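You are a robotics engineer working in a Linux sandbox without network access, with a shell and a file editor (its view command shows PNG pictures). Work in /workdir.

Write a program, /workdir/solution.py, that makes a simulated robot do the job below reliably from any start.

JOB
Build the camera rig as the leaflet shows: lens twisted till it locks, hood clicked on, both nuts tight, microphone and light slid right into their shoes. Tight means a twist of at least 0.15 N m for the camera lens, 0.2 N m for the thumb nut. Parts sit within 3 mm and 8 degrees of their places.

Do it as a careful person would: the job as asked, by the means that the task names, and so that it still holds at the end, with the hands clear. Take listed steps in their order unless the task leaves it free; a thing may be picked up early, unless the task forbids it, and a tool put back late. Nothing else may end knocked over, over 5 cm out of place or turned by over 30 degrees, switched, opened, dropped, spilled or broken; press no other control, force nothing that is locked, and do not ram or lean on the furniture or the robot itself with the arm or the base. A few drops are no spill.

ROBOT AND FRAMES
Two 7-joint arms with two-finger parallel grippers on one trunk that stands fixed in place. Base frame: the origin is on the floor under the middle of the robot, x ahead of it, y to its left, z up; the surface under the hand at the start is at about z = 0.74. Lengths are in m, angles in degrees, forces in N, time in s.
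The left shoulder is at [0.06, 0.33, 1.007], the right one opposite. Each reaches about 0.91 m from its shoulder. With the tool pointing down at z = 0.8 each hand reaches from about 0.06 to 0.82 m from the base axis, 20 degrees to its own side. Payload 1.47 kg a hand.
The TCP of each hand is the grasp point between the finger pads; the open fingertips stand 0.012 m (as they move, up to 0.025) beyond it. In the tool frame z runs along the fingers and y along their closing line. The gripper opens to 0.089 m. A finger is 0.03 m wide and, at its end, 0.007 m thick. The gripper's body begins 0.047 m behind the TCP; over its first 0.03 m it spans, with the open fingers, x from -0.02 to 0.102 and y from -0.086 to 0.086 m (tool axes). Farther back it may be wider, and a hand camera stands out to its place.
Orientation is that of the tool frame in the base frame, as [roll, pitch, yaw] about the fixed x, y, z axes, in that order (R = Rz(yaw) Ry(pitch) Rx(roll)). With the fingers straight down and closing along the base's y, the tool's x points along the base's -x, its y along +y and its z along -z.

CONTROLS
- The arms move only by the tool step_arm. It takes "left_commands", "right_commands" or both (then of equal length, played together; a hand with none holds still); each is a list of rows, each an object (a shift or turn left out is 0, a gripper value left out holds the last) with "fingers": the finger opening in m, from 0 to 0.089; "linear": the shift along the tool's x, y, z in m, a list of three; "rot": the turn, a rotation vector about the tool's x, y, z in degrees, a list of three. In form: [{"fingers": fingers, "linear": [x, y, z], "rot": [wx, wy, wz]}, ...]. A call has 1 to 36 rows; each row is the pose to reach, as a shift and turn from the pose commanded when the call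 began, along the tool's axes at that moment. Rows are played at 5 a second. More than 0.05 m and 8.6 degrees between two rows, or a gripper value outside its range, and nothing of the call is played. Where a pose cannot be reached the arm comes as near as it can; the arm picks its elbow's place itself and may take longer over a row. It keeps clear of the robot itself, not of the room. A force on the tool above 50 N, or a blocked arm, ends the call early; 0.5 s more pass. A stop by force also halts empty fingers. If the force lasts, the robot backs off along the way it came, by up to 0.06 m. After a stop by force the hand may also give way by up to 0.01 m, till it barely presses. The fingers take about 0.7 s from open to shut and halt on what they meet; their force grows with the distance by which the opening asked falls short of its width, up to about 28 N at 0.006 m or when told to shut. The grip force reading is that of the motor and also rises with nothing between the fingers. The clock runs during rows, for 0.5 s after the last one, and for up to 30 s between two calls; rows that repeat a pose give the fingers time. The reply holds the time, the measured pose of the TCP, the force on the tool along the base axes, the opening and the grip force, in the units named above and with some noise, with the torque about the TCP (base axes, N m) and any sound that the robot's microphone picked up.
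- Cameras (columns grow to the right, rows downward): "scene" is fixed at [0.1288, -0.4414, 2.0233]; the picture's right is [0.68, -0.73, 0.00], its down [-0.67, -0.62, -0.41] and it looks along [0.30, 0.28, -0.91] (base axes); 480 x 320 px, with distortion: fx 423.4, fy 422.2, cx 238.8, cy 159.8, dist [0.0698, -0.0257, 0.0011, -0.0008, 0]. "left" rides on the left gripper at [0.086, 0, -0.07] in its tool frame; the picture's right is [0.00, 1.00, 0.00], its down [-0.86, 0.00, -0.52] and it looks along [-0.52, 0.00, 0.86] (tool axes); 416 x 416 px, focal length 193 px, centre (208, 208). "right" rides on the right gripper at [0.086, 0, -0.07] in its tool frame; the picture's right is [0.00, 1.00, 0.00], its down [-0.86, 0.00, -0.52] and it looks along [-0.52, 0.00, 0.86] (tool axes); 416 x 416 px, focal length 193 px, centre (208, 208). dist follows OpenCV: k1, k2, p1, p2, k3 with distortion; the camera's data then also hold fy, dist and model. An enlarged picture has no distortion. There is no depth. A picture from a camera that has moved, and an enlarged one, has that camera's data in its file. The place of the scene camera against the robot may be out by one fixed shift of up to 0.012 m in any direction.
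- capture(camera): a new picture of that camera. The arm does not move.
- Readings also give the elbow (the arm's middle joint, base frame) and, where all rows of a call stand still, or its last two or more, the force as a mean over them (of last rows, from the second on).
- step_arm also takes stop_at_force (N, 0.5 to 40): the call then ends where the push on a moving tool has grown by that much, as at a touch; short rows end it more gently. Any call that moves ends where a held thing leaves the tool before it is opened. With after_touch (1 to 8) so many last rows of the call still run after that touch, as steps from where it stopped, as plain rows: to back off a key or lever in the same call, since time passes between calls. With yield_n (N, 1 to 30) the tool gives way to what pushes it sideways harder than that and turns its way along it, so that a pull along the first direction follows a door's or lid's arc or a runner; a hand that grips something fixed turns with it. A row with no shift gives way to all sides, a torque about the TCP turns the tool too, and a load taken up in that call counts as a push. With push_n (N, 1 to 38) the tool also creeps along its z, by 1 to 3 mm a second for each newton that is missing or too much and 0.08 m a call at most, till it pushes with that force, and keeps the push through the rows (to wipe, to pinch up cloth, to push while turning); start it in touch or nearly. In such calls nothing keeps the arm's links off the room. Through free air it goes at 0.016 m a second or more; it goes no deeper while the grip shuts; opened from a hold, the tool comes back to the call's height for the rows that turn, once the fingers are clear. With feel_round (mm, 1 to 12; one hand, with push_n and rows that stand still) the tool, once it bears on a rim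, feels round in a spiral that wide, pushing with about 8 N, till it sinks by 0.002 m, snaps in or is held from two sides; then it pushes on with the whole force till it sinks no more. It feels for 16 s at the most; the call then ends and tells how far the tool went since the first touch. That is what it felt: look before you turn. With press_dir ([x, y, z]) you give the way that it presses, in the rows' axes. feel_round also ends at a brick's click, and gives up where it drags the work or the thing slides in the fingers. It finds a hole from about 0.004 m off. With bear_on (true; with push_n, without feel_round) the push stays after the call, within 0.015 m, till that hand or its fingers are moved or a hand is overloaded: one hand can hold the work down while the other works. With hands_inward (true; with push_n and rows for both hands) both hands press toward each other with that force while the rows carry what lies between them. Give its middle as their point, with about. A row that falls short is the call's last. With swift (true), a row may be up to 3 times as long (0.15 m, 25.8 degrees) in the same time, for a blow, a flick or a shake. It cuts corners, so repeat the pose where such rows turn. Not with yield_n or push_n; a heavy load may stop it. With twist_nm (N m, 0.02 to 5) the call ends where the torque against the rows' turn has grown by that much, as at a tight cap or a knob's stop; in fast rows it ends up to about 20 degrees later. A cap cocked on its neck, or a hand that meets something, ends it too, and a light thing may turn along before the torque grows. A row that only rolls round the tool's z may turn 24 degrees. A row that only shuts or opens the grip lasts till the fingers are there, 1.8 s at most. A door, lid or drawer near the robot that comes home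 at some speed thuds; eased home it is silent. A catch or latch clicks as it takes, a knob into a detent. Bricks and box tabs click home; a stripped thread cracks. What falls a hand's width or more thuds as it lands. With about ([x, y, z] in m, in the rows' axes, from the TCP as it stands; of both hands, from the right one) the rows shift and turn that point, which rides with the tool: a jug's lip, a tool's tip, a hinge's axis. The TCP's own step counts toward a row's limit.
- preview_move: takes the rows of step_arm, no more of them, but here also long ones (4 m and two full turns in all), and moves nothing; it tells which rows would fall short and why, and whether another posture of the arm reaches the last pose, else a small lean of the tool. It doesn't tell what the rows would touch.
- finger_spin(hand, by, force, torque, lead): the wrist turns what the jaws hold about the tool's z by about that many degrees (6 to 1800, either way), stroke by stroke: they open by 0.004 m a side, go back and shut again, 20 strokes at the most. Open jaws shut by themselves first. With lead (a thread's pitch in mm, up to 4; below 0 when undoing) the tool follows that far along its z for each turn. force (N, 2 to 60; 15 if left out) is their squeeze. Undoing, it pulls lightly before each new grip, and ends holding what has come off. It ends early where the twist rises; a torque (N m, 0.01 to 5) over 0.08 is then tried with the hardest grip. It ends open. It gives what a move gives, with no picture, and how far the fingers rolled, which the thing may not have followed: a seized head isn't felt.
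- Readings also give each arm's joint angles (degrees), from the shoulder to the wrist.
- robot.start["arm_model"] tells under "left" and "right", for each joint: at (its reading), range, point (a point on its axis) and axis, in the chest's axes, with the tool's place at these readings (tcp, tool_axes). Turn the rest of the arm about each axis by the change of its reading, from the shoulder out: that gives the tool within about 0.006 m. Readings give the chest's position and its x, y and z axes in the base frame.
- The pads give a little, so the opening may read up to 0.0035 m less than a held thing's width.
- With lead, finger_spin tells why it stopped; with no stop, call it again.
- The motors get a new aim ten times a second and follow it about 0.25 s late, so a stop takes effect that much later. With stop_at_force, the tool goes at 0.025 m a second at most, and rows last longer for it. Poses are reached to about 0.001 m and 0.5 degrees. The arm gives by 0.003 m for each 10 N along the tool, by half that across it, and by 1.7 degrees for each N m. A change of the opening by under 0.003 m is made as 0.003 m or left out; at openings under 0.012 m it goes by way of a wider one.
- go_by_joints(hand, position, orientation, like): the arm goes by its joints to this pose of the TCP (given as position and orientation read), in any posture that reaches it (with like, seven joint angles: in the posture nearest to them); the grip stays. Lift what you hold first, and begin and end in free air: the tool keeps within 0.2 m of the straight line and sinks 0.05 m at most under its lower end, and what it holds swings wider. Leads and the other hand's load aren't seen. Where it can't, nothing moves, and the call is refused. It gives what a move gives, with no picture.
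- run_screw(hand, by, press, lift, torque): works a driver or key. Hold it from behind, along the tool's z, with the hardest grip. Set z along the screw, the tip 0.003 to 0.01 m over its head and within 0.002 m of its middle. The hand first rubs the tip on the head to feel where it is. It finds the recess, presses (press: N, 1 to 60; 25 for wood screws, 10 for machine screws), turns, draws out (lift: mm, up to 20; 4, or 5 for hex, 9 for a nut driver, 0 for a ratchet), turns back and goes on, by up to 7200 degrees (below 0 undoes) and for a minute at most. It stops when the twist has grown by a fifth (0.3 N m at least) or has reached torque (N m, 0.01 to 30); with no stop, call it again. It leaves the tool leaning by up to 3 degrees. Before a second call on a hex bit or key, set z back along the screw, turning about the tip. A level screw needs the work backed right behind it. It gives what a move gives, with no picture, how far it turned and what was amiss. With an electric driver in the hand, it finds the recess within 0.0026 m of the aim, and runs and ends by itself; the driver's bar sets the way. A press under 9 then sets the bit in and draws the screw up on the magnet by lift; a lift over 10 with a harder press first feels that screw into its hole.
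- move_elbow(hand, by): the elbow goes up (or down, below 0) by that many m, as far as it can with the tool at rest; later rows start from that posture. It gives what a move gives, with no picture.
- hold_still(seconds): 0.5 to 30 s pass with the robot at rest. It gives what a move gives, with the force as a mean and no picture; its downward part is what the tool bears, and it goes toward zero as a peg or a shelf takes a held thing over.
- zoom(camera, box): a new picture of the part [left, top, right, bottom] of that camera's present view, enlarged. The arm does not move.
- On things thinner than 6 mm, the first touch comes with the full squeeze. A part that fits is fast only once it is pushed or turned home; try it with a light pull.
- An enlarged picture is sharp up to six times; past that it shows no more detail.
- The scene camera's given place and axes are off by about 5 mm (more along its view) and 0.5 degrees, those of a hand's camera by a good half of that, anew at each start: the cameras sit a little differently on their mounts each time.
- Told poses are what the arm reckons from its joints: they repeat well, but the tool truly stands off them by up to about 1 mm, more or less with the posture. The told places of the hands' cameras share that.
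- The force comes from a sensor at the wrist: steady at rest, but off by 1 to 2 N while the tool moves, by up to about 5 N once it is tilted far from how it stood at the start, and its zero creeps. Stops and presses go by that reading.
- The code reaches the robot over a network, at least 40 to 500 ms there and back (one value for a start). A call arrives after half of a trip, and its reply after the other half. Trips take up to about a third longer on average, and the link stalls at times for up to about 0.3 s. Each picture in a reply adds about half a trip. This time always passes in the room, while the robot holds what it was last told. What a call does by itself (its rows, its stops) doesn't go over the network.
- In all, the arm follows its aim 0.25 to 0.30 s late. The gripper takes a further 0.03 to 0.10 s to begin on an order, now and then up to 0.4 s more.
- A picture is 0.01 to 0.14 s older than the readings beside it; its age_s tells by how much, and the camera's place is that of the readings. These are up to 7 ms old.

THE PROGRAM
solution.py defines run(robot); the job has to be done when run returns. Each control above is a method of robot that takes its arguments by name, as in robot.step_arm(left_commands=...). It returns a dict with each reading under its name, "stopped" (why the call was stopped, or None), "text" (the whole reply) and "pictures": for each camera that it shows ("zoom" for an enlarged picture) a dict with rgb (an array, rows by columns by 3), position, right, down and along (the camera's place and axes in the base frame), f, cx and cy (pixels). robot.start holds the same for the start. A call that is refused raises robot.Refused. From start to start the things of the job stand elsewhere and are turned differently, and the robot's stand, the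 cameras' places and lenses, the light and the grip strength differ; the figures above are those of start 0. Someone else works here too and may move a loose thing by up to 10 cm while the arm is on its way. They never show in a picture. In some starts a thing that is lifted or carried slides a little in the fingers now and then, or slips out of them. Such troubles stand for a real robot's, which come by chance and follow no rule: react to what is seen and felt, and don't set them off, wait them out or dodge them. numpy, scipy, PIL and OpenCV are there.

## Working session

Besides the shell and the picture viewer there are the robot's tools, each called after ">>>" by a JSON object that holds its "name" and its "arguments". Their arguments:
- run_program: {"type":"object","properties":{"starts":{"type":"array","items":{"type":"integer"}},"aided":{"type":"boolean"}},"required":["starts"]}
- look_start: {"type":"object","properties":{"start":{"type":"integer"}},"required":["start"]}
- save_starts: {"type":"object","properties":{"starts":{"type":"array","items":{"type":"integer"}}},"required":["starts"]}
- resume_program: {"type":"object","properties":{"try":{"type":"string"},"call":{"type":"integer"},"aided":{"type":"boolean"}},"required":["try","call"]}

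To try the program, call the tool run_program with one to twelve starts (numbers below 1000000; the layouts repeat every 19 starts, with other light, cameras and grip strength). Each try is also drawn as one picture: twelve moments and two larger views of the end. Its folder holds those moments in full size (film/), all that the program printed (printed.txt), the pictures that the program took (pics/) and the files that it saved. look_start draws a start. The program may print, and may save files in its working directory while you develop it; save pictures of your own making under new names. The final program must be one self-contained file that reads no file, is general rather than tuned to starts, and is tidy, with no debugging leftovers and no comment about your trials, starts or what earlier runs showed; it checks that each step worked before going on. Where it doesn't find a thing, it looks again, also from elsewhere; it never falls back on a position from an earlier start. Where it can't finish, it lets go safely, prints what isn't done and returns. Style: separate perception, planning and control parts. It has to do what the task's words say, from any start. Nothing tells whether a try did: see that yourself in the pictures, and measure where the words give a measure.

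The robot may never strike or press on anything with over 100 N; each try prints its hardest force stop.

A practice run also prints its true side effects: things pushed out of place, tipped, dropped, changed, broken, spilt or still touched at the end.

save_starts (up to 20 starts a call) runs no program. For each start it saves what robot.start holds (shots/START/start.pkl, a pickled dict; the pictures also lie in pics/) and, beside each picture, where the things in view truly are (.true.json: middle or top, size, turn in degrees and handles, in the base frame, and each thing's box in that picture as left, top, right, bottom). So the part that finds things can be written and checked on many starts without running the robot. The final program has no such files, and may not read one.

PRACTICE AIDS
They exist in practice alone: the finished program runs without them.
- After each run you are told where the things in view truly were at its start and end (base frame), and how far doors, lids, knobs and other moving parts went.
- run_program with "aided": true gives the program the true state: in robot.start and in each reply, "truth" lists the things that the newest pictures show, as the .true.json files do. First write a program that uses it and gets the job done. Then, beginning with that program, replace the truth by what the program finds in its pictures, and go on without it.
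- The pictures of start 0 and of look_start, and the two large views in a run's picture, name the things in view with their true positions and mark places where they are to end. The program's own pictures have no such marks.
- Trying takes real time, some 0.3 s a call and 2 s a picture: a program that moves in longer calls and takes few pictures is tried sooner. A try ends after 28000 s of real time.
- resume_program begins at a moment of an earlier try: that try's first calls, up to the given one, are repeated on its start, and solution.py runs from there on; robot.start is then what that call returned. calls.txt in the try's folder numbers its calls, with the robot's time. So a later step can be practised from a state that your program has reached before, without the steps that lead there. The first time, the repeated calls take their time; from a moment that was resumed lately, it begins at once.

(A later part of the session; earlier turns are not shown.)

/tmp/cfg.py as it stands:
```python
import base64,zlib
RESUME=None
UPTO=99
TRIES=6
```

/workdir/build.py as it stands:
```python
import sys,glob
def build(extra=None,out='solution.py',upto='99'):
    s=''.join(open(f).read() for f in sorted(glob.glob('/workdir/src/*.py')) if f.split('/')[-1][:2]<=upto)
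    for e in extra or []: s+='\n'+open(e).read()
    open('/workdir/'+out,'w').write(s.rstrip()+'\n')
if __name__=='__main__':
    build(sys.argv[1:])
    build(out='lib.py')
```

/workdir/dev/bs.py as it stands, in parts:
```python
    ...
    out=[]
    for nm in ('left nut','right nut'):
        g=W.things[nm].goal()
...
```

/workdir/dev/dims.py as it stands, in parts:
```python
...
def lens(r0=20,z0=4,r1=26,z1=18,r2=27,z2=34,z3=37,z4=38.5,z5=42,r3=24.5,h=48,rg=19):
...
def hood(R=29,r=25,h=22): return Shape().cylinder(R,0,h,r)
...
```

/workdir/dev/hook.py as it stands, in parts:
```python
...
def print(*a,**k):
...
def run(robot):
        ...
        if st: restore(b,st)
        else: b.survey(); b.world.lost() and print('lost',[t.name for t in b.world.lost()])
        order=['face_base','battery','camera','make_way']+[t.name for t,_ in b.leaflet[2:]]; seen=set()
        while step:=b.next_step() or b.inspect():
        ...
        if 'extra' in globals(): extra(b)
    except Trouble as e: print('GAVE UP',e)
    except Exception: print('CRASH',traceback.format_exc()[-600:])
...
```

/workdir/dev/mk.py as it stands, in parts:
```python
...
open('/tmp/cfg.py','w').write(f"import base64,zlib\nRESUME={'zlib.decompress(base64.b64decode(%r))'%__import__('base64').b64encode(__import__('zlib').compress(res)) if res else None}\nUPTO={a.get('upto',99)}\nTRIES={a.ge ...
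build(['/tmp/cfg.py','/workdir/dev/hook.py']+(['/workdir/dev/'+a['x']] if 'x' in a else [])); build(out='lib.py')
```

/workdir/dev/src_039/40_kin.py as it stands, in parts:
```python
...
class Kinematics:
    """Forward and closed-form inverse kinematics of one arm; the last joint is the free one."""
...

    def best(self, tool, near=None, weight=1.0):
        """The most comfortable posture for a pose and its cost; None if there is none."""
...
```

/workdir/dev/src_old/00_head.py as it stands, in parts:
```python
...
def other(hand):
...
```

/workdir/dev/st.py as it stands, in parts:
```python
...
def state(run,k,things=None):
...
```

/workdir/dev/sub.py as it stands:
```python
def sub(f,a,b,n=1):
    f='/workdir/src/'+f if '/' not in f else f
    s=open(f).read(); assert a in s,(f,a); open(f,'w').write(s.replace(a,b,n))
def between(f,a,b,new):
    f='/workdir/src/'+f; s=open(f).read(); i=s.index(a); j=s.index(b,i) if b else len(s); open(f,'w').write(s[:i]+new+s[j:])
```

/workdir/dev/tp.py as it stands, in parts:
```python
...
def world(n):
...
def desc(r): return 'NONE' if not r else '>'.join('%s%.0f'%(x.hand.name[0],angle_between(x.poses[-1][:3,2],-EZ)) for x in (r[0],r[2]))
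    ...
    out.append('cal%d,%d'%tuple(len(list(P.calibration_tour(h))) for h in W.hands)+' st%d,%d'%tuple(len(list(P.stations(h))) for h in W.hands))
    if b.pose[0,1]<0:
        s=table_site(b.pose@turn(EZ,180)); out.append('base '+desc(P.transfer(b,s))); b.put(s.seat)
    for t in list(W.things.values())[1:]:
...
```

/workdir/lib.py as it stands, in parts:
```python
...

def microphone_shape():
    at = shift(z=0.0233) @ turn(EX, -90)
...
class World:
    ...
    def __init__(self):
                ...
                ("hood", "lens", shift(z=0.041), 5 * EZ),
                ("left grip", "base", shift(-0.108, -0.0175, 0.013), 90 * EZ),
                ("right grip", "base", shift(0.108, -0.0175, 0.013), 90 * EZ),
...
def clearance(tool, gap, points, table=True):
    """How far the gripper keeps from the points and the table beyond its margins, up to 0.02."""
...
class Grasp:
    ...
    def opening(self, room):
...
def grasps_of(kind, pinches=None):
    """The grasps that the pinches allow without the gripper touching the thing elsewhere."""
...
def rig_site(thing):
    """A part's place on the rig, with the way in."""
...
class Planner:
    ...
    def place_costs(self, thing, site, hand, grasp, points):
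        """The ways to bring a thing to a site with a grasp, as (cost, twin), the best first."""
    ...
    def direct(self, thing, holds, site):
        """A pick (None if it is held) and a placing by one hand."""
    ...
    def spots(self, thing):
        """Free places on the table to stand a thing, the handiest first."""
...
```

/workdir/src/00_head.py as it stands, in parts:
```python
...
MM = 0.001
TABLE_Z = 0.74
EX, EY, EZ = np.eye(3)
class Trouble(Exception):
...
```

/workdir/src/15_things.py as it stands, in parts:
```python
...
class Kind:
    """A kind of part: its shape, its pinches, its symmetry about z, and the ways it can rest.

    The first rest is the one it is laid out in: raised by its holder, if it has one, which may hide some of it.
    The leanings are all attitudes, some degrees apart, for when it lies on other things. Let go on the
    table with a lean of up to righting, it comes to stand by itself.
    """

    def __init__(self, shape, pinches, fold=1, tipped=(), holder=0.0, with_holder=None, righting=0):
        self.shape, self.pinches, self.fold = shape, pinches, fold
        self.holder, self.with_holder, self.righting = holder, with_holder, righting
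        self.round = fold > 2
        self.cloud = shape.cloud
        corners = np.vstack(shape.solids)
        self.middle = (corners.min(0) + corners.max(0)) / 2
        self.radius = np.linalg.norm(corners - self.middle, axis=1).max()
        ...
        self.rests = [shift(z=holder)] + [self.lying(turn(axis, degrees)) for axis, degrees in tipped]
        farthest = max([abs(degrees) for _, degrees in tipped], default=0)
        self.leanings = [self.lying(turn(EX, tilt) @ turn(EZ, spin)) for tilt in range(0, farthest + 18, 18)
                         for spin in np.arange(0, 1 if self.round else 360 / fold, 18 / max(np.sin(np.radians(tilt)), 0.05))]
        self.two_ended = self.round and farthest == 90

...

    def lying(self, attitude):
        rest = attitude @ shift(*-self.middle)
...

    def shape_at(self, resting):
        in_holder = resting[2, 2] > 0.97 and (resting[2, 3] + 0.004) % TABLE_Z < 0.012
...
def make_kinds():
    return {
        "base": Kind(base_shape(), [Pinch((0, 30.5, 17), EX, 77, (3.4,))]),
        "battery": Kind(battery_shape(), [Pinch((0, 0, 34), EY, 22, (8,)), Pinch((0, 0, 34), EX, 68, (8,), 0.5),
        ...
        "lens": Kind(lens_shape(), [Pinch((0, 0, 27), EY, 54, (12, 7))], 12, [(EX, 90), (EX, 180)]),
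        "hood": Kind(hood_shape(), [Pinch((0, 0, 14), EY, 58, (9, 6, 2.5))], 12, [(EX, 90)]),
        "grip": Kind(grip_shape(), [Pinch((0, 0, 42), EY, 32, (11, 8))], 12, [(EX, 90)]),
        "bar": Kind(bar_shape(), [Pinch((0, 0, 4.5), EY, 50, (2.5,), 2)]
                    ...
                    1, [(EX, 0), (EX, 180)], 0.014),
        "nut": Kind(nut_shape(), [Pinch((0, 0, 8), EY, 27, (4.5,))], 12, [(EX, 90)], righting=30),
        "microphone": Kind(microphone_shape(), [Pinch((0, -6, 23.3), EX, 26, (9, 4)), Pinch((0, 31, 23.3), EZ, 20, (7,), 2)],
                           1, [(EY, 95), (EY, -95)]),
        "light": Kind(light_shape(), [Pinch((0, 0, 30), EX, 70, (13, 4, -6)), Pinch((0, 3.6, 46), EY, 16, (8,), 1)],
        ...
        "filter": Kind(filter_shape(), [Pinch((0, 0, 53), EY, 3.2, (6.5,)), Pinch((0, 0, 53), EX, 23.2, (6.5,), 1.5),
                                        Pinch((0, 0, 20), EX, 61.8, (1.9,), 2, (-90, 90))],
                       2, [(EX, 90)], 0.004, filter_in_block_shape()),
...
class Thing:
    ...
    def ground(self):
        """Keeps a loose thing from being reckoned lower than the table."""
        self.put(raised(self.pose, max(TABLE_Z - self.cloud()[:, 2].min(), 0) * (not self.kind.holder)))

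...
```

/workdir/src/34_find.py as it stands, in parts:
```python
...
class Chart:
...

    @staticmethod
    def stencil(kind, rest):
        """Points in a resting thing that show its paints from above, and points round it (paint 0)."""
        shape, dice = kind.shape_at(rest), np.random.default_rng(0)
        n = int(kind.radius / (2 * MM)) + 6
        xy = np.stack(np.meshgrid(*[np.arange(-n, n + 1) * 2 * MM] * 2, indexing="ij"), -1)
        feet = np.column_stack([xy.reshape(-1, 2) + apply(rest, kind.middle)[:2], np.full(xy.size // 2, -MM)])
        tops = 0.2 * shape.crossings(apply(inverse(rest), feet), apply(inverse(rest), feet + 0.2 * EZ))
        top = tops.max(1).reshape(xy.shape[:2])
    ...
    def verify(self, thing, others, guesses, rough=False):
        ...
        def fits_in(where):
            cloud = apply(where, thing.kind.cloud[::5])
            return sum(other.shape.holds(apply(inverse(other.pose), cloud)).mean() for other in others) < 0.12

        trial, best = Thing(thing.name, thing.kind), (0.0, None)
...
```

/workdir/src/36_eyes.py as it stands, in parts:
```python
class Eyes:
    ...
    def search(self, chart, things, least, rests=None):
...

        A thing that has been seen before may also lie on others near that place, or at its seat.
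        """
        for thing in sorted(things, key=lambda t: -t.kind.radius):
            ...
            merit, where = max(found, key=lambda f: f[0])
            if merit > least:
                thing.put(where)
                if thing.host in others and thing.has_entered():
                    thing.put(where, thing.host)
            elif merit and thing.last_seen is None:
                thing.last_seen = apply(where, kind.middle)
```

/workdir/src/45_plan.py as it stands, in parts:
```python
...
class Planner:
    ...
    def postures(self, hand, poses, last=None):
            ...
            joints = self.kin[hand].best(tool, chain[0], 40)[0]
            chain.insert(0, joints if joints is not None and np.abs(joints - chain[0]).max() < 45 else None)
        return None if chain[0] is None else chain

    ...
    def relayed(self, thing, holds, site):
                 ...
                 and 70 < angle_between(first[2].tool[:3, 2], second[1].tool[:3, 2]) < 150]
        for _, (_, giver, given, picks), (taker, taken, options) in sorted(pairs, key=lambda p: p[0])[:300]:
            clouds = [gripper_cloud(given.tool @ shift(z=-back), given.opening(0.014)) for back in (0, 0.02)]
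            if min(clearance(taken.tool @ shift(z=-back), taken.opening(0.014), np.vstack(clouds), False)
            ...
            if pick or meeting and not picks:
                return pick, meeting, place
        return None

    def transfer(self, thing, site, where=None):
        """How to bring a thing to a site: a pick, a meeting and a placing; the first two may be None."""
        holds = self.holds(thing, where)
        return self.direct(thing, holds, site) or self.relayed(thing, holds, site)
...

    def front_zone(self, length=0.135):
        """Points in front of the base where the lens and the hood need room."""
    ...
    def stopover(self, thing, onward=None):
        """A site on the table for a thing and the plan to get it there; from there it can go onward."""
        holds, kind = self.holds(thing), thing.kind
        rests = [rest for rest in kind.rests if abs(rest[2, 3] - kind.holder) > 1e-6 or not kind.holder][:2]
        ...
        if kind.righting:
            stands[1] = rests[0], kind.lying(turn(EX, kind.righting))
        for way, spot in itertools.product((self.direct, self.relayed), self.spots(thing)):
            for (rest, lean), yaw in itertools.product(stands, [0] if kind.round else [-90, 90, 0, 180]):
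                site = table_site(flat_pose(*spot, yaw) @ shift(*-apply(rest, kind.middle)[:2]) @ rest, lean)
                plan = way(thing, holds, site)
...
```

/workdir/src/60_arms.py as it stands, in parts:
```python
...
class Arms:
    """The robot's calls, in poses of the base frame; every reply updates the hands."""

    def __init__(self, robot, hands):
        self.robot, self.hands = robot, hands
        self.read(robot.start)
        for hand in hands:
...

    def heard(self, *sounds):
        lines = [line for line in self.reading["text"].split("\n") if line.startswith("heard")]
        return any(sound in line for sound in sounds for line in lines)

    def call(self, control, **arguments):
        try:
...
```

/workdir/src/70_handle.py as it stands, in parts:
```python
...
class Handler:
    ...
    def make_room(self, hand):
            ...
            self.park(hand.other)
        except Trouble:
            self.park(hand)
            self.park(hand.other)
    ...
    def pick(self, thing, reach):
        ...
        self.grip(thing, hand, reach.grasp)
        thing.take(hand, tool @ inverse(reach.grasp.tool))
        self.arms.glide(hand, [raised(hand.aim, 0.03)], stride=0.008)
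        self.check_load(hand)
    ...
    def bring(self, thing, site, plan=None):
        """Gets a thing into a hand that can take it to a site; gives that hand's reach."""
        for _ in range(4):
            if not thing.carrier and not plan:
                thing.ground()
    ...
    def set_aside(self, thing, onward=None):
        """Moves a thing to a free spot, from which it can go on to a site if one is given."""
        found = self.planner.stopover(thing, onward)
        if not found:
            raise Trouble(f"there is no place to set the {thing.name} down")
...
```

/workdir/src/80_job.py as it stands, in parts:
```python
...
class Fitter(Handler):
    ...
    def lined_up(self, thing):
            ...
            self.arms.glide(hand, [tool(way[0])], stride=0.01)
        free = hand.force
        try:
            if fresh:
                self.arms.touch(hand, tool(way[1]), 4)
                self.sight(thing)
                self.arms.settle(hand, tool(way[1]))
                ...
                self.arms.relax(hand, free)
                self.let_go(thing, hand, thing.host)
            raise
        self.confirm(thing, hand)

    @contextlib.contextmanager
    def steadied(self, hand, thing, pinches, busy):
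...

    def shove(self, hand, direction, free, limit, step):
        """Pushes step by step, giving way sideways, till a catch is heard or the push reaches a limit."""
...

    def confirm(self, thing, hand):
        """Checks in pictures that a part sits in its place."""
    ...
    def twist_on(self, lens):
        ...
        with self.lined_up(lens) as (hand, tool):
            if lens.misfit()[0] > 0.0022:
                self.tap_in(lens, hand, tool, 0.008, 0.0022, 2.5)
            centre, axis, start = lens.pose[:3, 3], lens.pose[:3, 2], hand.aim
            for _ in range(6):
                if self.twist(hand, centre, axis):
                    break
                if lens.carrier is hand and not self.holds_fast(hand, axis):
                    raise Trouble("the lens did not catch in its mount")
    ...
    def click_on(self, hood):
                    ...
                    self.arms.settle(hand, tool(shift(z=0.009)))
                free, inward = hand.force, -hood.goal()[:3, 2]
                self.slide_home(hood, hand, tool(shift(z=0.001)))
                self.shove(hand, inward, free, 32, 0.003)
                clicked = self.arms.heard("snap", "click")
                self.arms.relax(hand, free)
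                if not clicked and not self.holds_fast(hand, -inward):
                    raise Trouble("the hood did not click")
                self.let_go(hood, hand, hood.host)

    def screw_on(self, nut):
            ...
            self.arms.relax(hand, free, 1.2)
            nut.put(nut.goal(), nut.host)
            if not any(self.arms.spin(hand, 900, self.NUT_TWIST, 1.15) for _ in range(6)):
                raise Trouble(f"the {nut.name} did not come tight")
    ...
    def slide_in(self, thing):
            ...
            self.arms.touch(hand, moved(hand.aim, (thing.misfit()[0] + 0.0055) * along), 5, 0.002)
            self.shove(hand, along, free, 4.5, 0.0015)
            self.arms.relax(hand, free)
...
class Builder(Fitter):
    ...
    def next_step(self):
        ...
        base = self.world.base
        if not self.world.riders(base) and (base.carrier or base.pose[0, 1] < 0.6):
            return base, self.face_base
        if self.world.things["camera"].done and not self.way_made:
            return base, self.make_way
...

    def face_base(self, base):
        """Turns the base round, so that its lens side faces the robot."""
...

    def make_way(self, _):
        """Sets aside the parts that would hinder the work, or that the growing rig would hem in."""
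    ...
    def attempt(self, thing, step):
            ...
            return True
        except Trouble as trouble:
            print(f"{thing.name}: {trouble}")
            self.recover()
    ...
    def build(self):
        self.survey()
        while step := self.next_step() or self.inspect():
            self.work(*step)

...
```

```bash
cd /workdir/dev; cp -r ../src src_043; grep -n "class Trouble" -A8 ../src/00_head.py; cat > p1.py <<'E'
from sub import *
T='15_things.py'
sub(T,'''    table with a lean of up to righting, it comes to stand by itself.
    """

    def __init__(self, shape, pinches, fold=1, tipped=(), holder=0.0, with_holder=None, righting=0):
        self.shape, self.pinches, self.fold = shape, pinches, fold
        self.holder, self.with_holder, self.righting = holder, with_holder, righting
''','''    table with a lean of up to righting, it comes to stand by itself. A mirrored kind looks the same from both
    ends; a two-ended one also works either way round.
    """

    def __init__(self, shape, pinches, fold=1, tipped=(), holder=0.0, with_holder=None, righting=0,
                 mirrored=False, two_ended=False):
        self.shape, self.pinches, self.fold = shape, pinches, fold
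        self.holder, self.with_holder, self.righting = holder, with_holder, righting
        self.mirrored, self.two_ended = mirrored, two_ended
''')
sub(T,'''        farthest = max([abs(degrees) for _, degrees in tipped], default=0)
''','''        farthest = 90 if mirrored else max([abs(degrees) for _, degrees in tipped], default=0)
''')
between(T,'        self.two_ended = self.round','    def lying','''        self.end_over = turn_about(self.middle, EX, 180)

    def alike(self, where):
        """The poses that are all the same as one; what is two-ended may be taken either way once it is tipped."""
        ends = [where, where @ self.end_over] if self.two_ended and where[2, 2] < 0.7 else [where]
        return [end @ twin for end in ends for twin in self.twins]

''')
sub(T,'''12, [(EX, 90)]),
        "grip": Kind(grip_shape(), [Pinch((0, 0, 42), EY, 32, (11, 8))], 12, [(EX, 90)]),''','''12, [(EX, 90), (EX, 180)],
                     mirrored=True),
        "grip": Kind(grip_shape(), [Pinch((0, 0, 42), EY, 32, (11, 8))], 12, [(EX, 90)], two_ended=True),''')
sub(T,'''[Pinch((0, 0, 8), EY, 27, (4.5,))], 12, [(EX, 90)], righting=30),''','''[Pinch((0, 0, 8), EY, 27, (4.5,)), Pinch((0, 0, 5), EY, 27, (2.5,), 2)],
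                    12, [(EX, 90), (EX, 180)], righting=30, mirrored=True),''')
sub(T,'1, [(EY, 95), (EY, -95)]),','1, [(EY, 95), (EY, -95), (EY, 180)]),')
sub(T,'''                                        Pinch((0, 0, 20), EX, 61.8, (1.9,), 2, (-90, 90))],''','''                                        Pinch((0, 0, 20), EX, 61.8, (1.9,), 2, (-90, 90)),
                                        Pinch((0, 0, 56), EX, 23.2, (1.9,), 3, (-90, 90)),
                                        Pinch((0, 0, 29.7), EZ, 59.4, (1.9,), 3, (0, 180))],''')
sub(T,'''max(TABLE_Z - self.cloud()[:, 2].min(), 0) * (not self.kind.holder)))''','''max(TABLE_Z - apply(self.pose, self.kind.cloud)[:, 2].min(), 0)))''')
sub('34_find.py','''            return sum(other.shape.holds(apply(inverse(other.pose), cloud)).mean() for other in others) < 0.12
''','''            return (cloud[:, 2].min() > TABLE_Z - 0.005
                    and sum(other.shape.holds(apply(inverse(other.pose), cloud)).mean() for other in others) < 0.12)
''')
sub('36_eyes.py','''            if merit > least:
                thing.put(where)
''','''            if merit > least:
                if kind.mirrored and where[:3, 2] @ (thing.pose[:3, 2] + 0.5 * EZ) < 0:
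                    where = where @ kind.end_over
                thing.put(where)
''')
sub('36_eyes.py','''        A thing that has been seen before may also lie on others near that place, or at its seat.
''','''        A thing that has been seen before may also lie on others near that place, or at its seat. One that
        looks the same from both ends is taken to have turned the shorter way.
''')
P='45_plan.py'
sub(P,'''            chain.insert(0, joints if joints is not None and np.abs(joints - chain[0]).max() < 45 else None)
''','''            chain.insert(0, joints if joints is not None and Kinematics.leap(joints, chain[0]) < 45 else None)
''')
sub('40_kin.py','''    def best(self''','''    @staticmethod
    def leap(a, b):
        """The largest turn between two postures; the first and third joint may undo each other where they line up."""
        step, bend = b - a, np.radians((a[1] + b[1]) / 2)
        step[[0, 2]] = step[0] + step[2] * np.cos(bend), step[2] * np.sin(bend)
        return np.abs(step).max()

    def best(self''')
sub(P,'''        for _, (_, giver, given, picks), (taker, taken, options) in sorted(pairs, key=lambda p: p[0])[:300]:
            clouds''','''        barred = set()
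        for _, (_, giver, given, picks), (taker, taken, options) in sorted(pairs, key=lambda p: p[0])[:300]:
            if barred & {(giver, given), (taken, taker)}:
                continue
            clouds''')
sub(P,'''                return pick, meeting, place
        return None

    def transfer''','''                return pick, meeting, place
            if meeting or not place:
                barred.add((giver, given) if meeting else (taken, taker))
        return None

    def transfer''')
sub(P,'''            stands[1] = rests[0], kind.lying(turn(EX, kind.righting))
''','''            stands.insert(1, (rests[0], kind.lying(turn(EX, kind.righting))))
''')
sub(P,'''    def front_zone(self''','''    def base_site(self):
        """Where the base should stand, lens side toward the robot and both posts in easy reach; None if it does."""
        base, nuts = self.world.base, [self.world.things[side + " nut"] for side in ("left", "right")]
        facing = base.pose if base.pose[0, 1] > 0 else base.pose @ turn(EZ, 180)
        taken = cKDTree(self.obstacles(base))
        for step in sorted(itertools.product(np.arange(0, -0.09, -0.01), np.arange(-8, 9) * 0.01), key=np.linalg.norm):
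            where = moved(facing, (*step, 0))
            if (not any(step) or self.load_room(base, where, taken) > 0.005) and all(
                    any(self.ease(hand, raised(where @ nut.seat @ twin @ DOWN, 0.11)) < 0.5
                        for hand in self.world.hands for twin in nut.kind.twins) for nut in nuts):
                facing = where
                break
        return None if np.allclose(facing, base.pose) else table_site(facing)

    def front_zone(self''')
H='70_handle.py'
sub(H,'''        found = self.planner.stopover(thing, onward)
''','''        found = onward and self.planner.stopover(thing, onward) or self.planner.stopover(thing)
''')
sub(H,'''"""Moves a thing to a free spot, from which it can go on to a site if one is given."""''','''"""Moves a thing to a free spot, as upright as may be; best to one from which it can go on to a site."""''')
sub(H,'''        thing.take(hand, tool @ inverse(reach.grasp.tool))
        self.arms.glide''','''        if thing.shape is thing.kind.with_holder:
            self.world.clutter = np.vstack([self.world.clutter, thing.cloud()[thing.cloud()[:, 2] < TABLE_Z + 0.02]])
        thing.take(hand, tool @ inverse(reach.grasp.tool))
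        self.arms.glide''')
sub(H,'''        for _ in range(4):
            if not thing.carrier and not plan:''','''        for _ in range(6):
            if not thing.carrier and not plan:''')
A='60_arms.py'
sub(A,'''        self.robot, self.hands = robot, hands
''','''        self.robot, self.hands, self.catches = robot, hands, 0
''')
between(A,'\n    def heard(self','    def call(self','''        self.catches += any(line.startswith("heard") and ("snap" in line or "click" in line)
                            for line in reading["text"].split("\\n"))

''')
sub(A,'''every reply updates the hands."""''','''every reply updates the hands and counts the catches heard."""''')
J='80_job.py'
sub(J,'''        except Trouble:
            if thing.carrier is not hand:''','''        except Trouble as trouble:
            if thing.carrier is not hand:''')
sub(J,'''                self.let_go(thing, hand, thing.host)
            raise
''','''                self.let_go(thing, hand, thing.host)
            elif isinstance(trouble, WrongEnd):
                thing.put(thing.pose @ thing.kind.end_over, hand)
            raise
''')
between(J,'    def shove(self','    def confirm(','''    def shove(self, hand, direction, free, limit, step, steps):
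        """Pushes step by step, giving way sideways, till a catch is heard or the push reaches a limit."""
        catches = self.arms.catches
        for _ in range(steps):
            load = hand.force - free
            if self.arms.catches > catches or -load @ direction > limit:
                break
            self.arms.nudge(hand, step * direction + 0.2 * MM * (load - (load @ direction) * direction))

    def holds_fast(self, hand, direction, free):
        """Tries a joint with a light pull."""
        self.arms.nudge(hand, 0.003 * direction)
        pull = (free - hand.force) @ direction
        self.arms.nudge(hand, -0.003 * direction)
        return pull > 1.5

''')
sub(J,'''            if lens.misfit()[0] > 0.0022:
                self.tap_in(lens, hand, tool, 0.008, 0.0022, 2.5)
''','''            free = hand.force
            if lens.misfit()[0] > 0.0022:
                self.tap_in(lens, hand, tool, 0.008, 0.0022, 2.5)
                self.shove(hand, -lens.goal()[:3, 2], free, 1.2, 0.0007, 3)
''')
sub(J,'self.holds_fast(hand, axis)','self.holds_fast(hand, axis, free)')
sub(J,'''                free, inward = hand.force, -hood.goal()[:3, 2]
                self.slide_home(hood, hand, tool(shift(z=0.001)))
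                self.shove(hand, inward, free, 32, 0.003)
                clicked = self.arms.heard("snap", "click")
                self.arms.relax(hand, free)
                if not clicked and not self.holds_fast(hand, -inward):
                    raise Trouble("the hood did not click")
''','''                free, inward, catches = hand.force, -hood.goal()[:3, 2], self.arms.catches
                self.slide_home(hood, hand, tool(shift(z=0.001)))
                if self.arms.catches == catches:
                    self.shove(hand, inward, free, 32, 0.003, 9)
                self.arms.relax(hand, free)
                if self.arms.catches == catches and not self.holds_fast(hand, -inward, free):
                    raise WrongEnd("the hood does not click with this end")
''')
sub(J,'''            nut.put(nut.goal(), nut.host)
            if not any(self.arms.spin(hand, 900, self.NUT_TWIST, 1.15) for _ in range(6)):''','''            if nut.misfit()[0] < 0.004 and not self.holds_fast(hand, EZ, free):
                raise WrongEnd(f"the {nut.name} does not take the thread with this end")
            nut.put(nut.goal(), nut.host)
            if not any(self.arms.spin(hand, 900, self.NUT_TWIST, 1.15) for _ in range(5)):''')
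sub(J,'self.shove(hand, along, free, 4.5, 0.0015)','self.shove(hand, along, free, 4.5, 0.0015, 16)')
sub(J,'''        if not self.world.riders(base) and (base.carrier or base.pose[0, 1] < 0.6):
            return base, self.face_base
''','''        if self.base_site:
            return base, self.place_base
''')
between(J,'    def face_base','    def make_way','''    def place_base(self, base):
        """Stands the base where the arms can build on it."""
        self.set_down(base, self.base_site)
        self.base_site = None

''')
sub(J,'''        self.survey()
        while''','''        self.survey()
        self.base_site = self.planner.base_site()
        while''')
sub('/workdir/dev/hook.py',"'face_base'","'place_base'")
sub('/workdir/dev/hook.py',"else: b.survey(); b.world","else: b.survey(); b.base_site=b.planner.base_site(); b.world")
sub('/workdir/dev/hook.py',"    except Trouble as e: print('GAVE UP',e)","    except Trouble as e: print('GAVE UP',e); b.leave()")
sub('/workdir/dev/tp.py','''    if b.pose[0,1]<0:
        s=table_site(b.pose@turn(EZ,180)); out.append('base '+desc(P.transfer(b,s))); b.put(s.seat)''','''    s=P.base_site()
    if s: out.append('base%s '%((s.seat-b.pose)[:2,3]*1000).round()+desc(P.transfer(b,s))); b.put(s.seat)''')
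E
python3 p1.py; grep -c "spin finger_spin" ../runs/04*/log.txt | tr '\n' ' '
```

```text
22:class Trouble(Exception):
23-    """A step did not work as planned."""
24-
25-
26-class Refusal(Trouble):
27-    """The robot refused a call; nothing moved."""
28-
29-
30-# ======================================================================================
../runs/040_start13/log.txt:0 ../runs/041_start0/log.txt:6 ../runs/041_start16/log.txt:6 ../runs/041_start17/log.txt:6 ../runs/041_start18/log.txt:0 ../runs/042_start20/log.txt:3 ../runs/042_start22/log.txt:0 ../runs/042_start24/log.txt:0 ../runs/042_start25/log.txt:0 ../runs/042_start26/log.txt:0 ../runs/042_start27/log.txt:6 ../runs/042_start29/log.txt:0 ../runs/042_start30/log.txt:0 ../runs/043_start21/log.txt:6 ../runs/043_start24/log.txt:0 ../runs/043_start25/log.txt:6 ../runs/043_start26/log.txt:6 ../runs/043_start32/log.txt:6 ../runs/043_start33/log.txt:27 ../runs/043_start34/log.txt:30 ../runs/043_start37/log.txt:6 
```

```bash
cd /workdir/dev; python3 - <<'E'
from sub import *
sub('00_head.py','''    """The robot refused a call; nothing moved."""
''','''    """The robot refused a call; nothing moved."""


class WrongEnd(Trouble):
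    """A part that looks the same from both ends was offered the wrong way round."""
''')
E
cd ..; python3 build.py; cd dev; (timeout 560 python3 tp.py 5 13 2 6 18 > /tmp/a.txt 2>&1 &); cat > ms.py <<'E'
# multi-step: from a rest to the seat
from st import *
rng=np.random.default_rng(int(sys.argv[2]))
K={'battery':1,'camera':2,'lens':4,'hood':5,'left grip':6,'bar':8,'left nut':9,'microphone':11,'light':12,'filter':13}
for spec in sys.argv[3].split(','):
  name,i=spec.split(':'); i=int(i)
  for run in sys.argv[1].split(','):
    W,P=state(run,K[name]); t=W.things[name]; t.put(t.pose); sp=P.spots(t); sp=sp[rng.integers(len(sp))]
    t.put(flat_pose(*sp,rng.uniform(0,360))@t.kind.rests[i]); out=[]; t0=time.time()
    for k in range(5):
        site=rig_site(t); r=P.transfer(t,site)
        if r: out.append('RIG '+desc(r)); break
        f=P.stopover(t,site); tag='on'
        if not f: f=P.stopover(t); tag='any'
        if not f: out.append('STUCK'); break
        t.put(f[0].seat@f[1][2].twin); out.append('%s tilt%.0f %s %.0fs'%(tag,angle_between(t.pose[:3,2],EZ),desc(f[1]),time.time()-t0))
    print(spec,run,' | '.join(out),flush=True)
E
timeout 560 python3 ms.py 041_start0,041_start16 1 "left nut:2,hood:2,microphone:3"; cat /tmp/a.txt
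```

```text
left nut:2 041_start0 any tilt180 l0>l0 74s | any tilt180 l0>l0 149s | any tilt180 l0>l0 226s | any tilt180 l0>l0 303s | any tilt180 l0>l0 381s
5 cal5,5 st6,6|base[-10.  20.] NONE|batt r30>r30|came r0>l15|[aside left grip r0>r0]|lens via(r60>r30)(12s)|hood l30>l64 hold15|grip r15>r15|grip r15>r15|bar r21>r21|nut l0>l0|nut r0>r0|micr r15>r15|ligh r0>r0|filt r0>r0 72s
13 cal5,5 st6,6|batt r15>r15|came r0>l15|lens l45>l57|hood l30>l64 hold15|grip l15>l15|grip r15>r15|bar r21>r21|nut l0>l0|nut via(l15>l15)(7s)|micr r0>r0|ligh r15>r15|filt r0>r0 53s
2 cal5,5 st6,6|base[0. 0.] l0>l0|batt l0>l0|came r0>l15|lens l60>l48|hood r30>r64 hold15|grip l15>l15|grip r15>r15|bar r15>r15|nut l0>l0|nut l0>l0|micr r0>r0|ligh r0>r0|filt r0>r0 42s
6 cal5,5 st6,6|batt r15>r15|came r0>l15|[aside right grip r0>r0]|lens l60>l48|hood l30>l64 hold15|grip l15>l15|grip r15>r15|bar r31>r31(7s)|nut l0>l0|nut r0>r0|micr l0>l0|ligh r0>r0|filt r0>r0 46s
18 cal5,5 st6,6|batt r15>r15|came r0>l15|[aside hood l0>l0]|lens l45>l57|hood l30>l64 hold15|grip l15>l15|grip r15>r15|bar l21>l21|nut l0>l0|nut r0>r0|micr r0>r0|ligh r0>r0|filt r15>r15 42s
```

```bash
cd /workdir/dev; cat > d1.py <<'E'
from tp import *
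W,P=world(5); b=W.base; s=P.base_site()
print([(round(angle_between(g.tool[:3,2],-EZ)),(g.tool[:3,2]).round(2).tolist(),g.tool[:3,0].round(1).tolist()) for g in grasps_of(b.kind)])
pts=np.vstack([P.obstacles(b),b.cloud()])
for h in W.hands:
  for g in grasps_of(b.kind):
    t=b.pose@g.tool
    print(h.name,t[:3,3].round(3),t[:3,0].round(1),'ease',round(P.ease(h,t),2),round(P.ease(h,t@shift(z=-0.085)),2),round(P.ease(h,raised(t,0.09)),2),'clear',round(clearance(t,g.opening(0.01),pts),4),round(clearance(t,g.opening(0.01),W.clutter),4))
k=W.things['left nut'].kind
for i in (0,1,2):
  w=flat_pose(0.5,0,0)@k.rests[i]
  print(i,sorted({(round(angle_between(g.tool[:3,2],-EZ)),g.cost) for g in grasps_of(k) for tw in k.twins if clearance(w@tw@g.tool,g.opening(0.009),np.zeros((0,3)))>0 and (w@tw@g.tool)[2,2]<-0.05}))
for a in (30,40,105,110,150):
  w=flat_pose(0.5,0,0)@k.lying(turn(EX,a))
  print(a,sorted({(round(angle_between(g.tool[:3,2],-EZ)),g.cost) for g in grasps_of(k) for tw in k.twins if clearance(w@tw@g.tool,g.opening(0.009),np.zeros((0,3)))>0 and (w@tw@g.tool)[2,2]<-0.05}))
E
python3 d1.py
```

```text
[(0, [0.0, 0.0, -1.0], [0.0, -1.0, 0.0]), (0, [0.0, 0.0, -1.0], [0.0, 1.0, 0.0])]
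left [ 0.744 -0.072  0.77 ] [-1.  -0.1  0. ] ease inf inf inf clear 0.0032 0.0157
left [ 0.744 -0.072  0.77 ] [1.  0.1 0. ] ease inf inf inf clear 0.0032 0.0157
right [ 0.744 -0.072  0.77 ] [-1.  -0.1  0. ] ease inf inf inf clear 0.0032 0.0157
right [ 0.744 -0.072  0.77 ] [1.  0.1 0. ] ease inf inf inf clear 0.0032 0.0157
0 [(0, 0.0), (0, 2.0)]
1 [(45, 2.0), (60, 0.0), (60, 2.0), (75, 0.0), (75, 2.0), (90, 0.0), (90, 2.0), (105, 0.0), (105, 2.0), (120, 0.0), (120, 2.0), (135, 2.0)]
2 [(165, 2.0), (180, 0.0), (180, 2.0)]
30 [(0, 0.0), (0, 2.0), (15, 0.0), (15, 2.0), (30, 0.0), (30, 2.0), (45, 0.0), (45, 2.0), (60, 0.0), (60, 2.0), (75, 0.0)]
40 [(0, 0.0), (0, 2.0), (15, 0.0), (15, 2.0), (30, 0.0), (30, 2.0), (45, 0.0), (45, 2.0), (60, 0.0), (60, 2.0), (75, 0.0), (75, 2.0), (90, 0.0)]
105 [(45, 2.0), (60, 0.0), (60, 2.0), (75, 0.0), (75, 2.0), (90, 0.0), (90, 2.0), (105, 0.0), (105, 2.0), (120, 0.0), (120, 2.0), (135, 0.0), (135, 2.0), (150, 0.0), (150, 2.0), (165, 2.0)]
110 [(60, 0.0), (60, 2.0), (75, 0.0), (75, 2.0), (90, 0.0), (90, 2.0), (105, 0.0), (105, 2.0), (120, 0.0), (120, 2.0), (135, 0.0), (135, 2.0), (150, 0.0), (150, 2.0), (165, 2.0)]
150 [(105, 2.0), (120, 0.0), (120, 2.0), (135, 0.0), (135, 2.0), (150, 0.0), (150, 2.0), (165, 0.0), (165, 2.0), (180, 0.0), (180, 2.0)]
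```

```bash
cd /workdir/dev; cat > p2.py <<'E'
from sub import *
T='15_things.py'
between(T,'''    """A kind of part''','''        self.round = fold''','''    """A kind of part: its shape, its pinches, its symmetry about z, and the ways it can rest.

    The first rest is the one it is laid out in: raised by its holder, if it has one, which may hide some of it.
    The leanings are all attitudes, some degrees apart, for when it lies on other things. Let go on the table
    at one of the tilts under topples, it falls into the nearest rest. A mirrored kind looks the same from both
    ends; a two-ended one also works either way round.
    """

    def __init__(self, shape, pinches, fold=1, tipped=(), holder=0.0, with_holder=None, topples=(),
                 mirrored=False, two_ended=False):
        self.shape, self.pinches, self.fold = shape, pinches, fold
        self.holder, self.with_holder, self.topples = holder, with_holder, topples
        self.mirrored, self.two_ended = mirrored, two_ended
''')
sub(T,'righting=30','topples=(30, 105)')
sub(T,'''    def shape_at(self''','''    def stands(self, present):
        """The ways to set it on the bare table, the best first, as a rest and a lean on that to let go in."""
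        rests = self.rests[bool(self.holder):]
        stands = [(rest, np.eye(4)) for k, rest in enumerate(rests) if k < 2 or angle_between(rest[2, :3], present[2, :3]) < 20]
        for k, tilt in enumerate(self.topples):
            stands.insert(2 * k + 1, (rests[k], inverse(rests[k]) @ self.lying(turn(EX, tilt))))
        return stands

    def shape_at(self''')
sub(T,'''Let go on the table
    at one of the tilts under topples, it falls into the nearest rest.''','''Let go on the table
    at the tilts under topples, it falls into its first and its second rest.''')
sub(T,'[Pinch((0, 30.5, 17), EX, 77, (3.4,))]','[Pinch((0, 30.5, 17), EX, 77, (3.4,)), Pinch((0, 30.5, 17), EX, 77, (1.5,), 1, (-8, 8))]')
P='45_plan.py'
between(P,'''        holds, kind = self.holds(thing), thing.kind''','''                site = table_site(''','''        holds, kind, spots = self.holds(thing), thing.kind, self.spots(thing)
        for way, spot in [(self.direct, spot) for spot in spots] + [(self.relayed, spot) for spot in spots[:3]]:
            for (rest, lean), yaw in itertools.product(kind.stands(thing.pose), [0] if kind.round else [-90, 90, 0, 180]):
''')
E
python3 p2.py; cd ..; python3 build.py; grep -n "^def table_site" -A4 src/45_plan.py; cd dev; (timeout 560 python3 tp.py 5 9 16 > /tmp/a.txt 2>&1 &);  timeout 560 python3 ms.py 041_start0,041_start16 1 "left nut:2,hood:2,microphone:3"; cat /tmp/a.txt
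```

```text
100:def table_site(where, lean=np.eye(4)):
101-    up = inverse(where)[:3, 2]
102-    return Site(where, [shift(*up * height) @ lean for height in (0.04, 0.015, 0)])
103-
104-
left nut:2 041_start0 any tilt180 l0>l0 58s | any tilt180 l0>l0 118s | any tilt180 l0>l0 175s | any tilt180 l0>l0 233s | any tilt180 l0>l0 289s
left nut:2 041_start16 any tilt90 l15>l60 48s | any tilt90 l0>l0 101s | any tilt90 l0>l0 149s | any tilt90 l0>l0 192s | any tilt90 l0>l0 237s
hood:2 041_start0 on tilt90 r30>r60 5s | RIG r45>r52
hood:2 041_start16 on tilt90 r30>r60 5s | RIG r45>r52
5 cal5,5 st6,6|base[-10.  20.] r8>r8|batt r30>r30|came r0>l15|[aside left grip r0>r0]|lens via(r60>r30)(12s)|hood l30>l64 hold15|grip r15>r15|grip r15>r15|bar r21>r21|nut l0>l0|nut r0>r0|micr r15>r15|ligh r0>r0|filt r0>r0 69s
9 cal5,5 st6,6|base[0. 0.] r0>r0|batt r15>r15|came l0>r15|lens l30>l61|hood l30>l60 hold15|grip r15>r15|grip r15>r15|bar r0>r0|nut r0>r0|nut r0>r0|micr r0>r0|ligh r0>r0|filt r0>r0 40s
16 cal5,5 st6,6|base[0. 0.] r0>r0|batt r0>r0|came r0>l15|[aside right nut l0>l0]|lens l45>l57|hood l30>l64 hold15|grip r15>r15|grip r15>r15|bar r0>r0|nut r0>r0|nut r0>r0|micr r0>r0|ligh r0>r0|filt r0>r0 40s
```

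```bash
cd /workdir/dev; cat > d2.py <<'E'
from st import *
W,P=state('041_start16',9); t=W.things['left nut']; t.put(t.pose); sp=P.spots(t); print(np.round(sp,2).tolist(), W.base.pose[:2,3])
k=t.kind
t.put(flat_pose(*sp[0],0)@k.rests[1])
H=P.holds(t); print(sorted({(h.name[0],round(angle_between(g.tool[:3,2],-EZ))) for c,h,g,o in H}))
for s in P.spots(t)[:3]:
  for rest,lean in k.stands(t.pose):
    site=table_site(flat_pose(*s,0)@shift(*-apply(rest,k.middle)[:2])@rest,lean)
    pts=P.obstacles(t)
    t0=time.time(); r=P.direct(t,H,site)
    print(s.round(2),round(angle_between((rest@lean)[:3,2],EZ)),sorted({(h.name[0],round(angle_between(g.tool[:3,2],-EZ))) for c,h,g,o in H if P.place_costs(t,site,h,g,pts)}),desc(r),'%.1f'%(time.time()-t0), r and desc(P.transfer(t,rig_site(t),site.seat)))
E
python3 d2.py
```

```text
[[0.52, -0.05], [0.37, -0.07], [0.47, -0.01], [0.5, 0.03], [0.41, -0.25], [0.57, 0.01], [0.36, -0.25], [0.55, 0.06]] [ 0.6 -0.2]
[('l', 75), ('l', 90), ('l', 105), ('l', 120), ('l', 135), ('r', 75), ('r', 90), ('r', 105), ('r', 120), ('r', 135)]
[ 0.5 -0.1] 0 [] NONE 0.2 None
[ 0.5 -0.1] 30 [] NONE 0.1 None
[ 0.5 -0.1] 90 [('l', 75), ('l', 90), ('l', 105), ('l', 120), ('l', 135), ('r', 75), ('r', 90), ('r', 105), ('r', 120), ('r', 135)] l0>l0 0.5 NONE
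[ 0.5 -0.1] 105 [('l', 90), ('l', 105), ('l', 120), ('l', 135), ('r', 90), ('r', 105), ('r', 120), ('r', 135)] l15>l0 0.6 NONE
[ 0.4 -0.1] 0 [] NONE 0.1 None
[ 0.4 -0.1] 30 [] NONE 0.1 None
[ 0.4 -0.1] 90 [('l', 75), ('l', 90), ('l', 105), ('l', 120), ('l', 135), ('r', 75), ('r', 90), ('r', 105), ('r', 120), ('r', 135)] l0>l0 0.3 NONE
[ 0.4 -0.1] 105 [('l', 75), ('l', 90), ('l', 105), ('l', 120), ('l', 135), ('r', 75), ('r', 90), ('r', 105), ('r', 120), ('r', 135)] l15>l0 0.4 NONE
[ 0.5 -0. ] 0 [] NONE 0.1 None
[ 0.5 -0. ] 30 [] NONE 0.1 None
[ 0.5 -0. ] 90 [('l', 75), ('l', 90), ('l', 105), ('l', 120), ('l', 135), ('r', 75), ('r', 90), ('r', 105), ('r', 120), ('r', 135)] l0>l0 0.3 NONE
[ 0.5 -0. ] 105 [('l', 75), ('l', 90), ('l', 105), ('l', 120), ('l', 135), ('r', 75), ('r', 90), ('r', 105), ('r', 120), ('r', 135)] l15>l0 0.4 NONE
```

```bash
cd /workdir/dev; cat > p3.py <<'E'
from sub import *
P='45_plan.py'
between(P,'''        holds, kind, spots = self.holds(thing)''','''    # ---- looking and steadying''','''        holds, kind, spots = self.holds(thing), thing.kind, self.spots(thing)
        for (way, count), (rest, lean) in itertools.product(((self.direct, 32), (self.relayed, 8)), kind.stands(thing.pose)):
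            yaws = [0] if kind.round and abs((rest @ lean)[2, 2]) > 0.99 else [-90, 90, 0, 180]
            sites = [table_site(flat_pose(*spot, yaw) @ shift(*-apply(rest, kind.middle)[:2]) @ rest, lean)
                     for spot in spots for yaw in yaws]
            plans = ((site, plan) for site in sites[:count] if (plan := way(thing, holds, site)))
            for site, plan in itertools.islice(plans, 12):
                if not onward or self.transfer(thing, onward, site.seat):
                    return site, plan
        return None

''')
E
python3 p3.py; cd ..; python3 build.py; cd dev; (timeout 570 python3 ms.py 041_start0,041_start16,041_start17 2 "microphone:3,microphone:1,filter:1" > /tmp/a.txt 2>&1 &);  timeout 570 python3 ms.py 041_start0,041_start16,041_start17 1 "left nut:2,left nut:1"; cat /tmp/a.txt
```

```text
left nut:2 041_start0 any tilt90 l15>l60 89s | on tilt0 l45>l15 98s | RIG l0>l0
left nut:2 041_start16 any tilt90 l15>l60 80s | any tilt90 l15>l15 183s | on tilt0 l45>l15 193s | RIG r0>r0
left nut:2 041_start17 any tilt90 l15>l60 92s | on tilt0 l30>l30 102s | RIG l0>l0
left nut:1 041_start0 on tilt0 l45>l15 11s | RIG l0>l0
left nut:1 041_start16 on tilt0 l45>l15 9s | RIG r0>r0
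left nut:1 041_start17 on tilt0 l30>l30 10s | RIG l0>l0
microphone:3 041_start0 on tilt95 l15>r5 22s | RIG r5>l15
microphone:3 041_start16 on tilt95 r15>l5 21s | RIG r5>l15
microphone:3 041_start17 on tilt95 r15>l5 22s | RIG l5>r15
microphone:1 041_start0 RIG r5>l15
microphone:1 041_start16 RIG l5>r15
microphone:1 041_start17 RIG l5>r15
filter:1 041_start0 RIG l0>r0
filter:1 041_start16 RIG l0>r0
filter:1 041_start17 RIG l0>r0
```

```bash
cd /workdir/dev; timeout 500 python3 se.py '043:*' 2>&1 | tail -25 | cut -c1-200; cd ..; python3 dev/mk.py
```

```text
043_start21/249 hood 0.86 err[-0. -0. -2.] tilt 0/0  4s
043_start21/425 left nut 0.89 err[ 0.  0. -1.] tilt 0/0  3s
043_start21/589 filter 0.51 0.73 0.00 err[ 0.  0. -2.] tilt 89/90  8s
043_start24/235 hood 0.74 err[0. 2. 1.] tilt 90/90  3s
043_start25/503 microphone 0.36 0.41 0.00 err[ 0.  1. -1.] tilt 80/83  19s
043_start26/187 hood 0.88 err[ 1. -0. -0.] tilt 0/0  4s
043_start26/364 left nut 0.87 err[ 1. -2.  0.] tilt 0/0  3s
043_start26/477 microphone 0.67 err[ 1. -1.  1.] tilt 87/83  4s
043_start26/551 light 0.67 err[ 0. -0.  0.] tilt 92/90  6s
043_start26/629 filter 0.29 0.11 0.00 err[ 0. -0.  0.] tilt 90/90  9s
043_start26/655 filter 0.30 0.30 0.00 err[ 1. -0. -0.] tilt 91/90  14s
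043_start32/141 right nut 0.80 err[ 1. -0. -1.] tilt 0/0  3s
043_start32/480 microphone 0.58 0.59 0.23 err[ 1.  1. -4.] tilt 86/83  18s
043_start32/561 light 0.49 0.47 0.02 err[ 1.  1. -2.] tilt 90/90  20s
043_start32/638 filter 0.33 0.35 0.00 err[ 0.  0. -1.] tilt 92/90  9s
043_start33/449 left nut 0.91 err[ 0.  2. -1.] tilt 0/180  3s
043_start34/206 hood 0.45 0.46 0.06 err[-0. -0.  0.] tilt 16/164  6s
043_start34/400 left nut 0.93 err[ 0. -1.  0.] tilt 0/180  3s
043_start37/207 hood 0.82 err[ 2. -1. -0.] tilt 0/0  4s
043_start37/286 left grip 0.29 0.57 0.08 err[ 2. -0. -0.] tilt 1/0  4s
043_start37/453 right nut 0.82 err[ 1. -0.  1.] tilt 89/90  3s
043_start37/530 microphone 0.69 err[ 2. -1. -0.] tilt 172/171  4s
043_start37/547 microphone 0.69 err[ 2. -1. -0.] tilt 172/171  4s
043_start37/565 microphone 0.69 err[ 2. -1. -0.] tilt 172/171  4s
```

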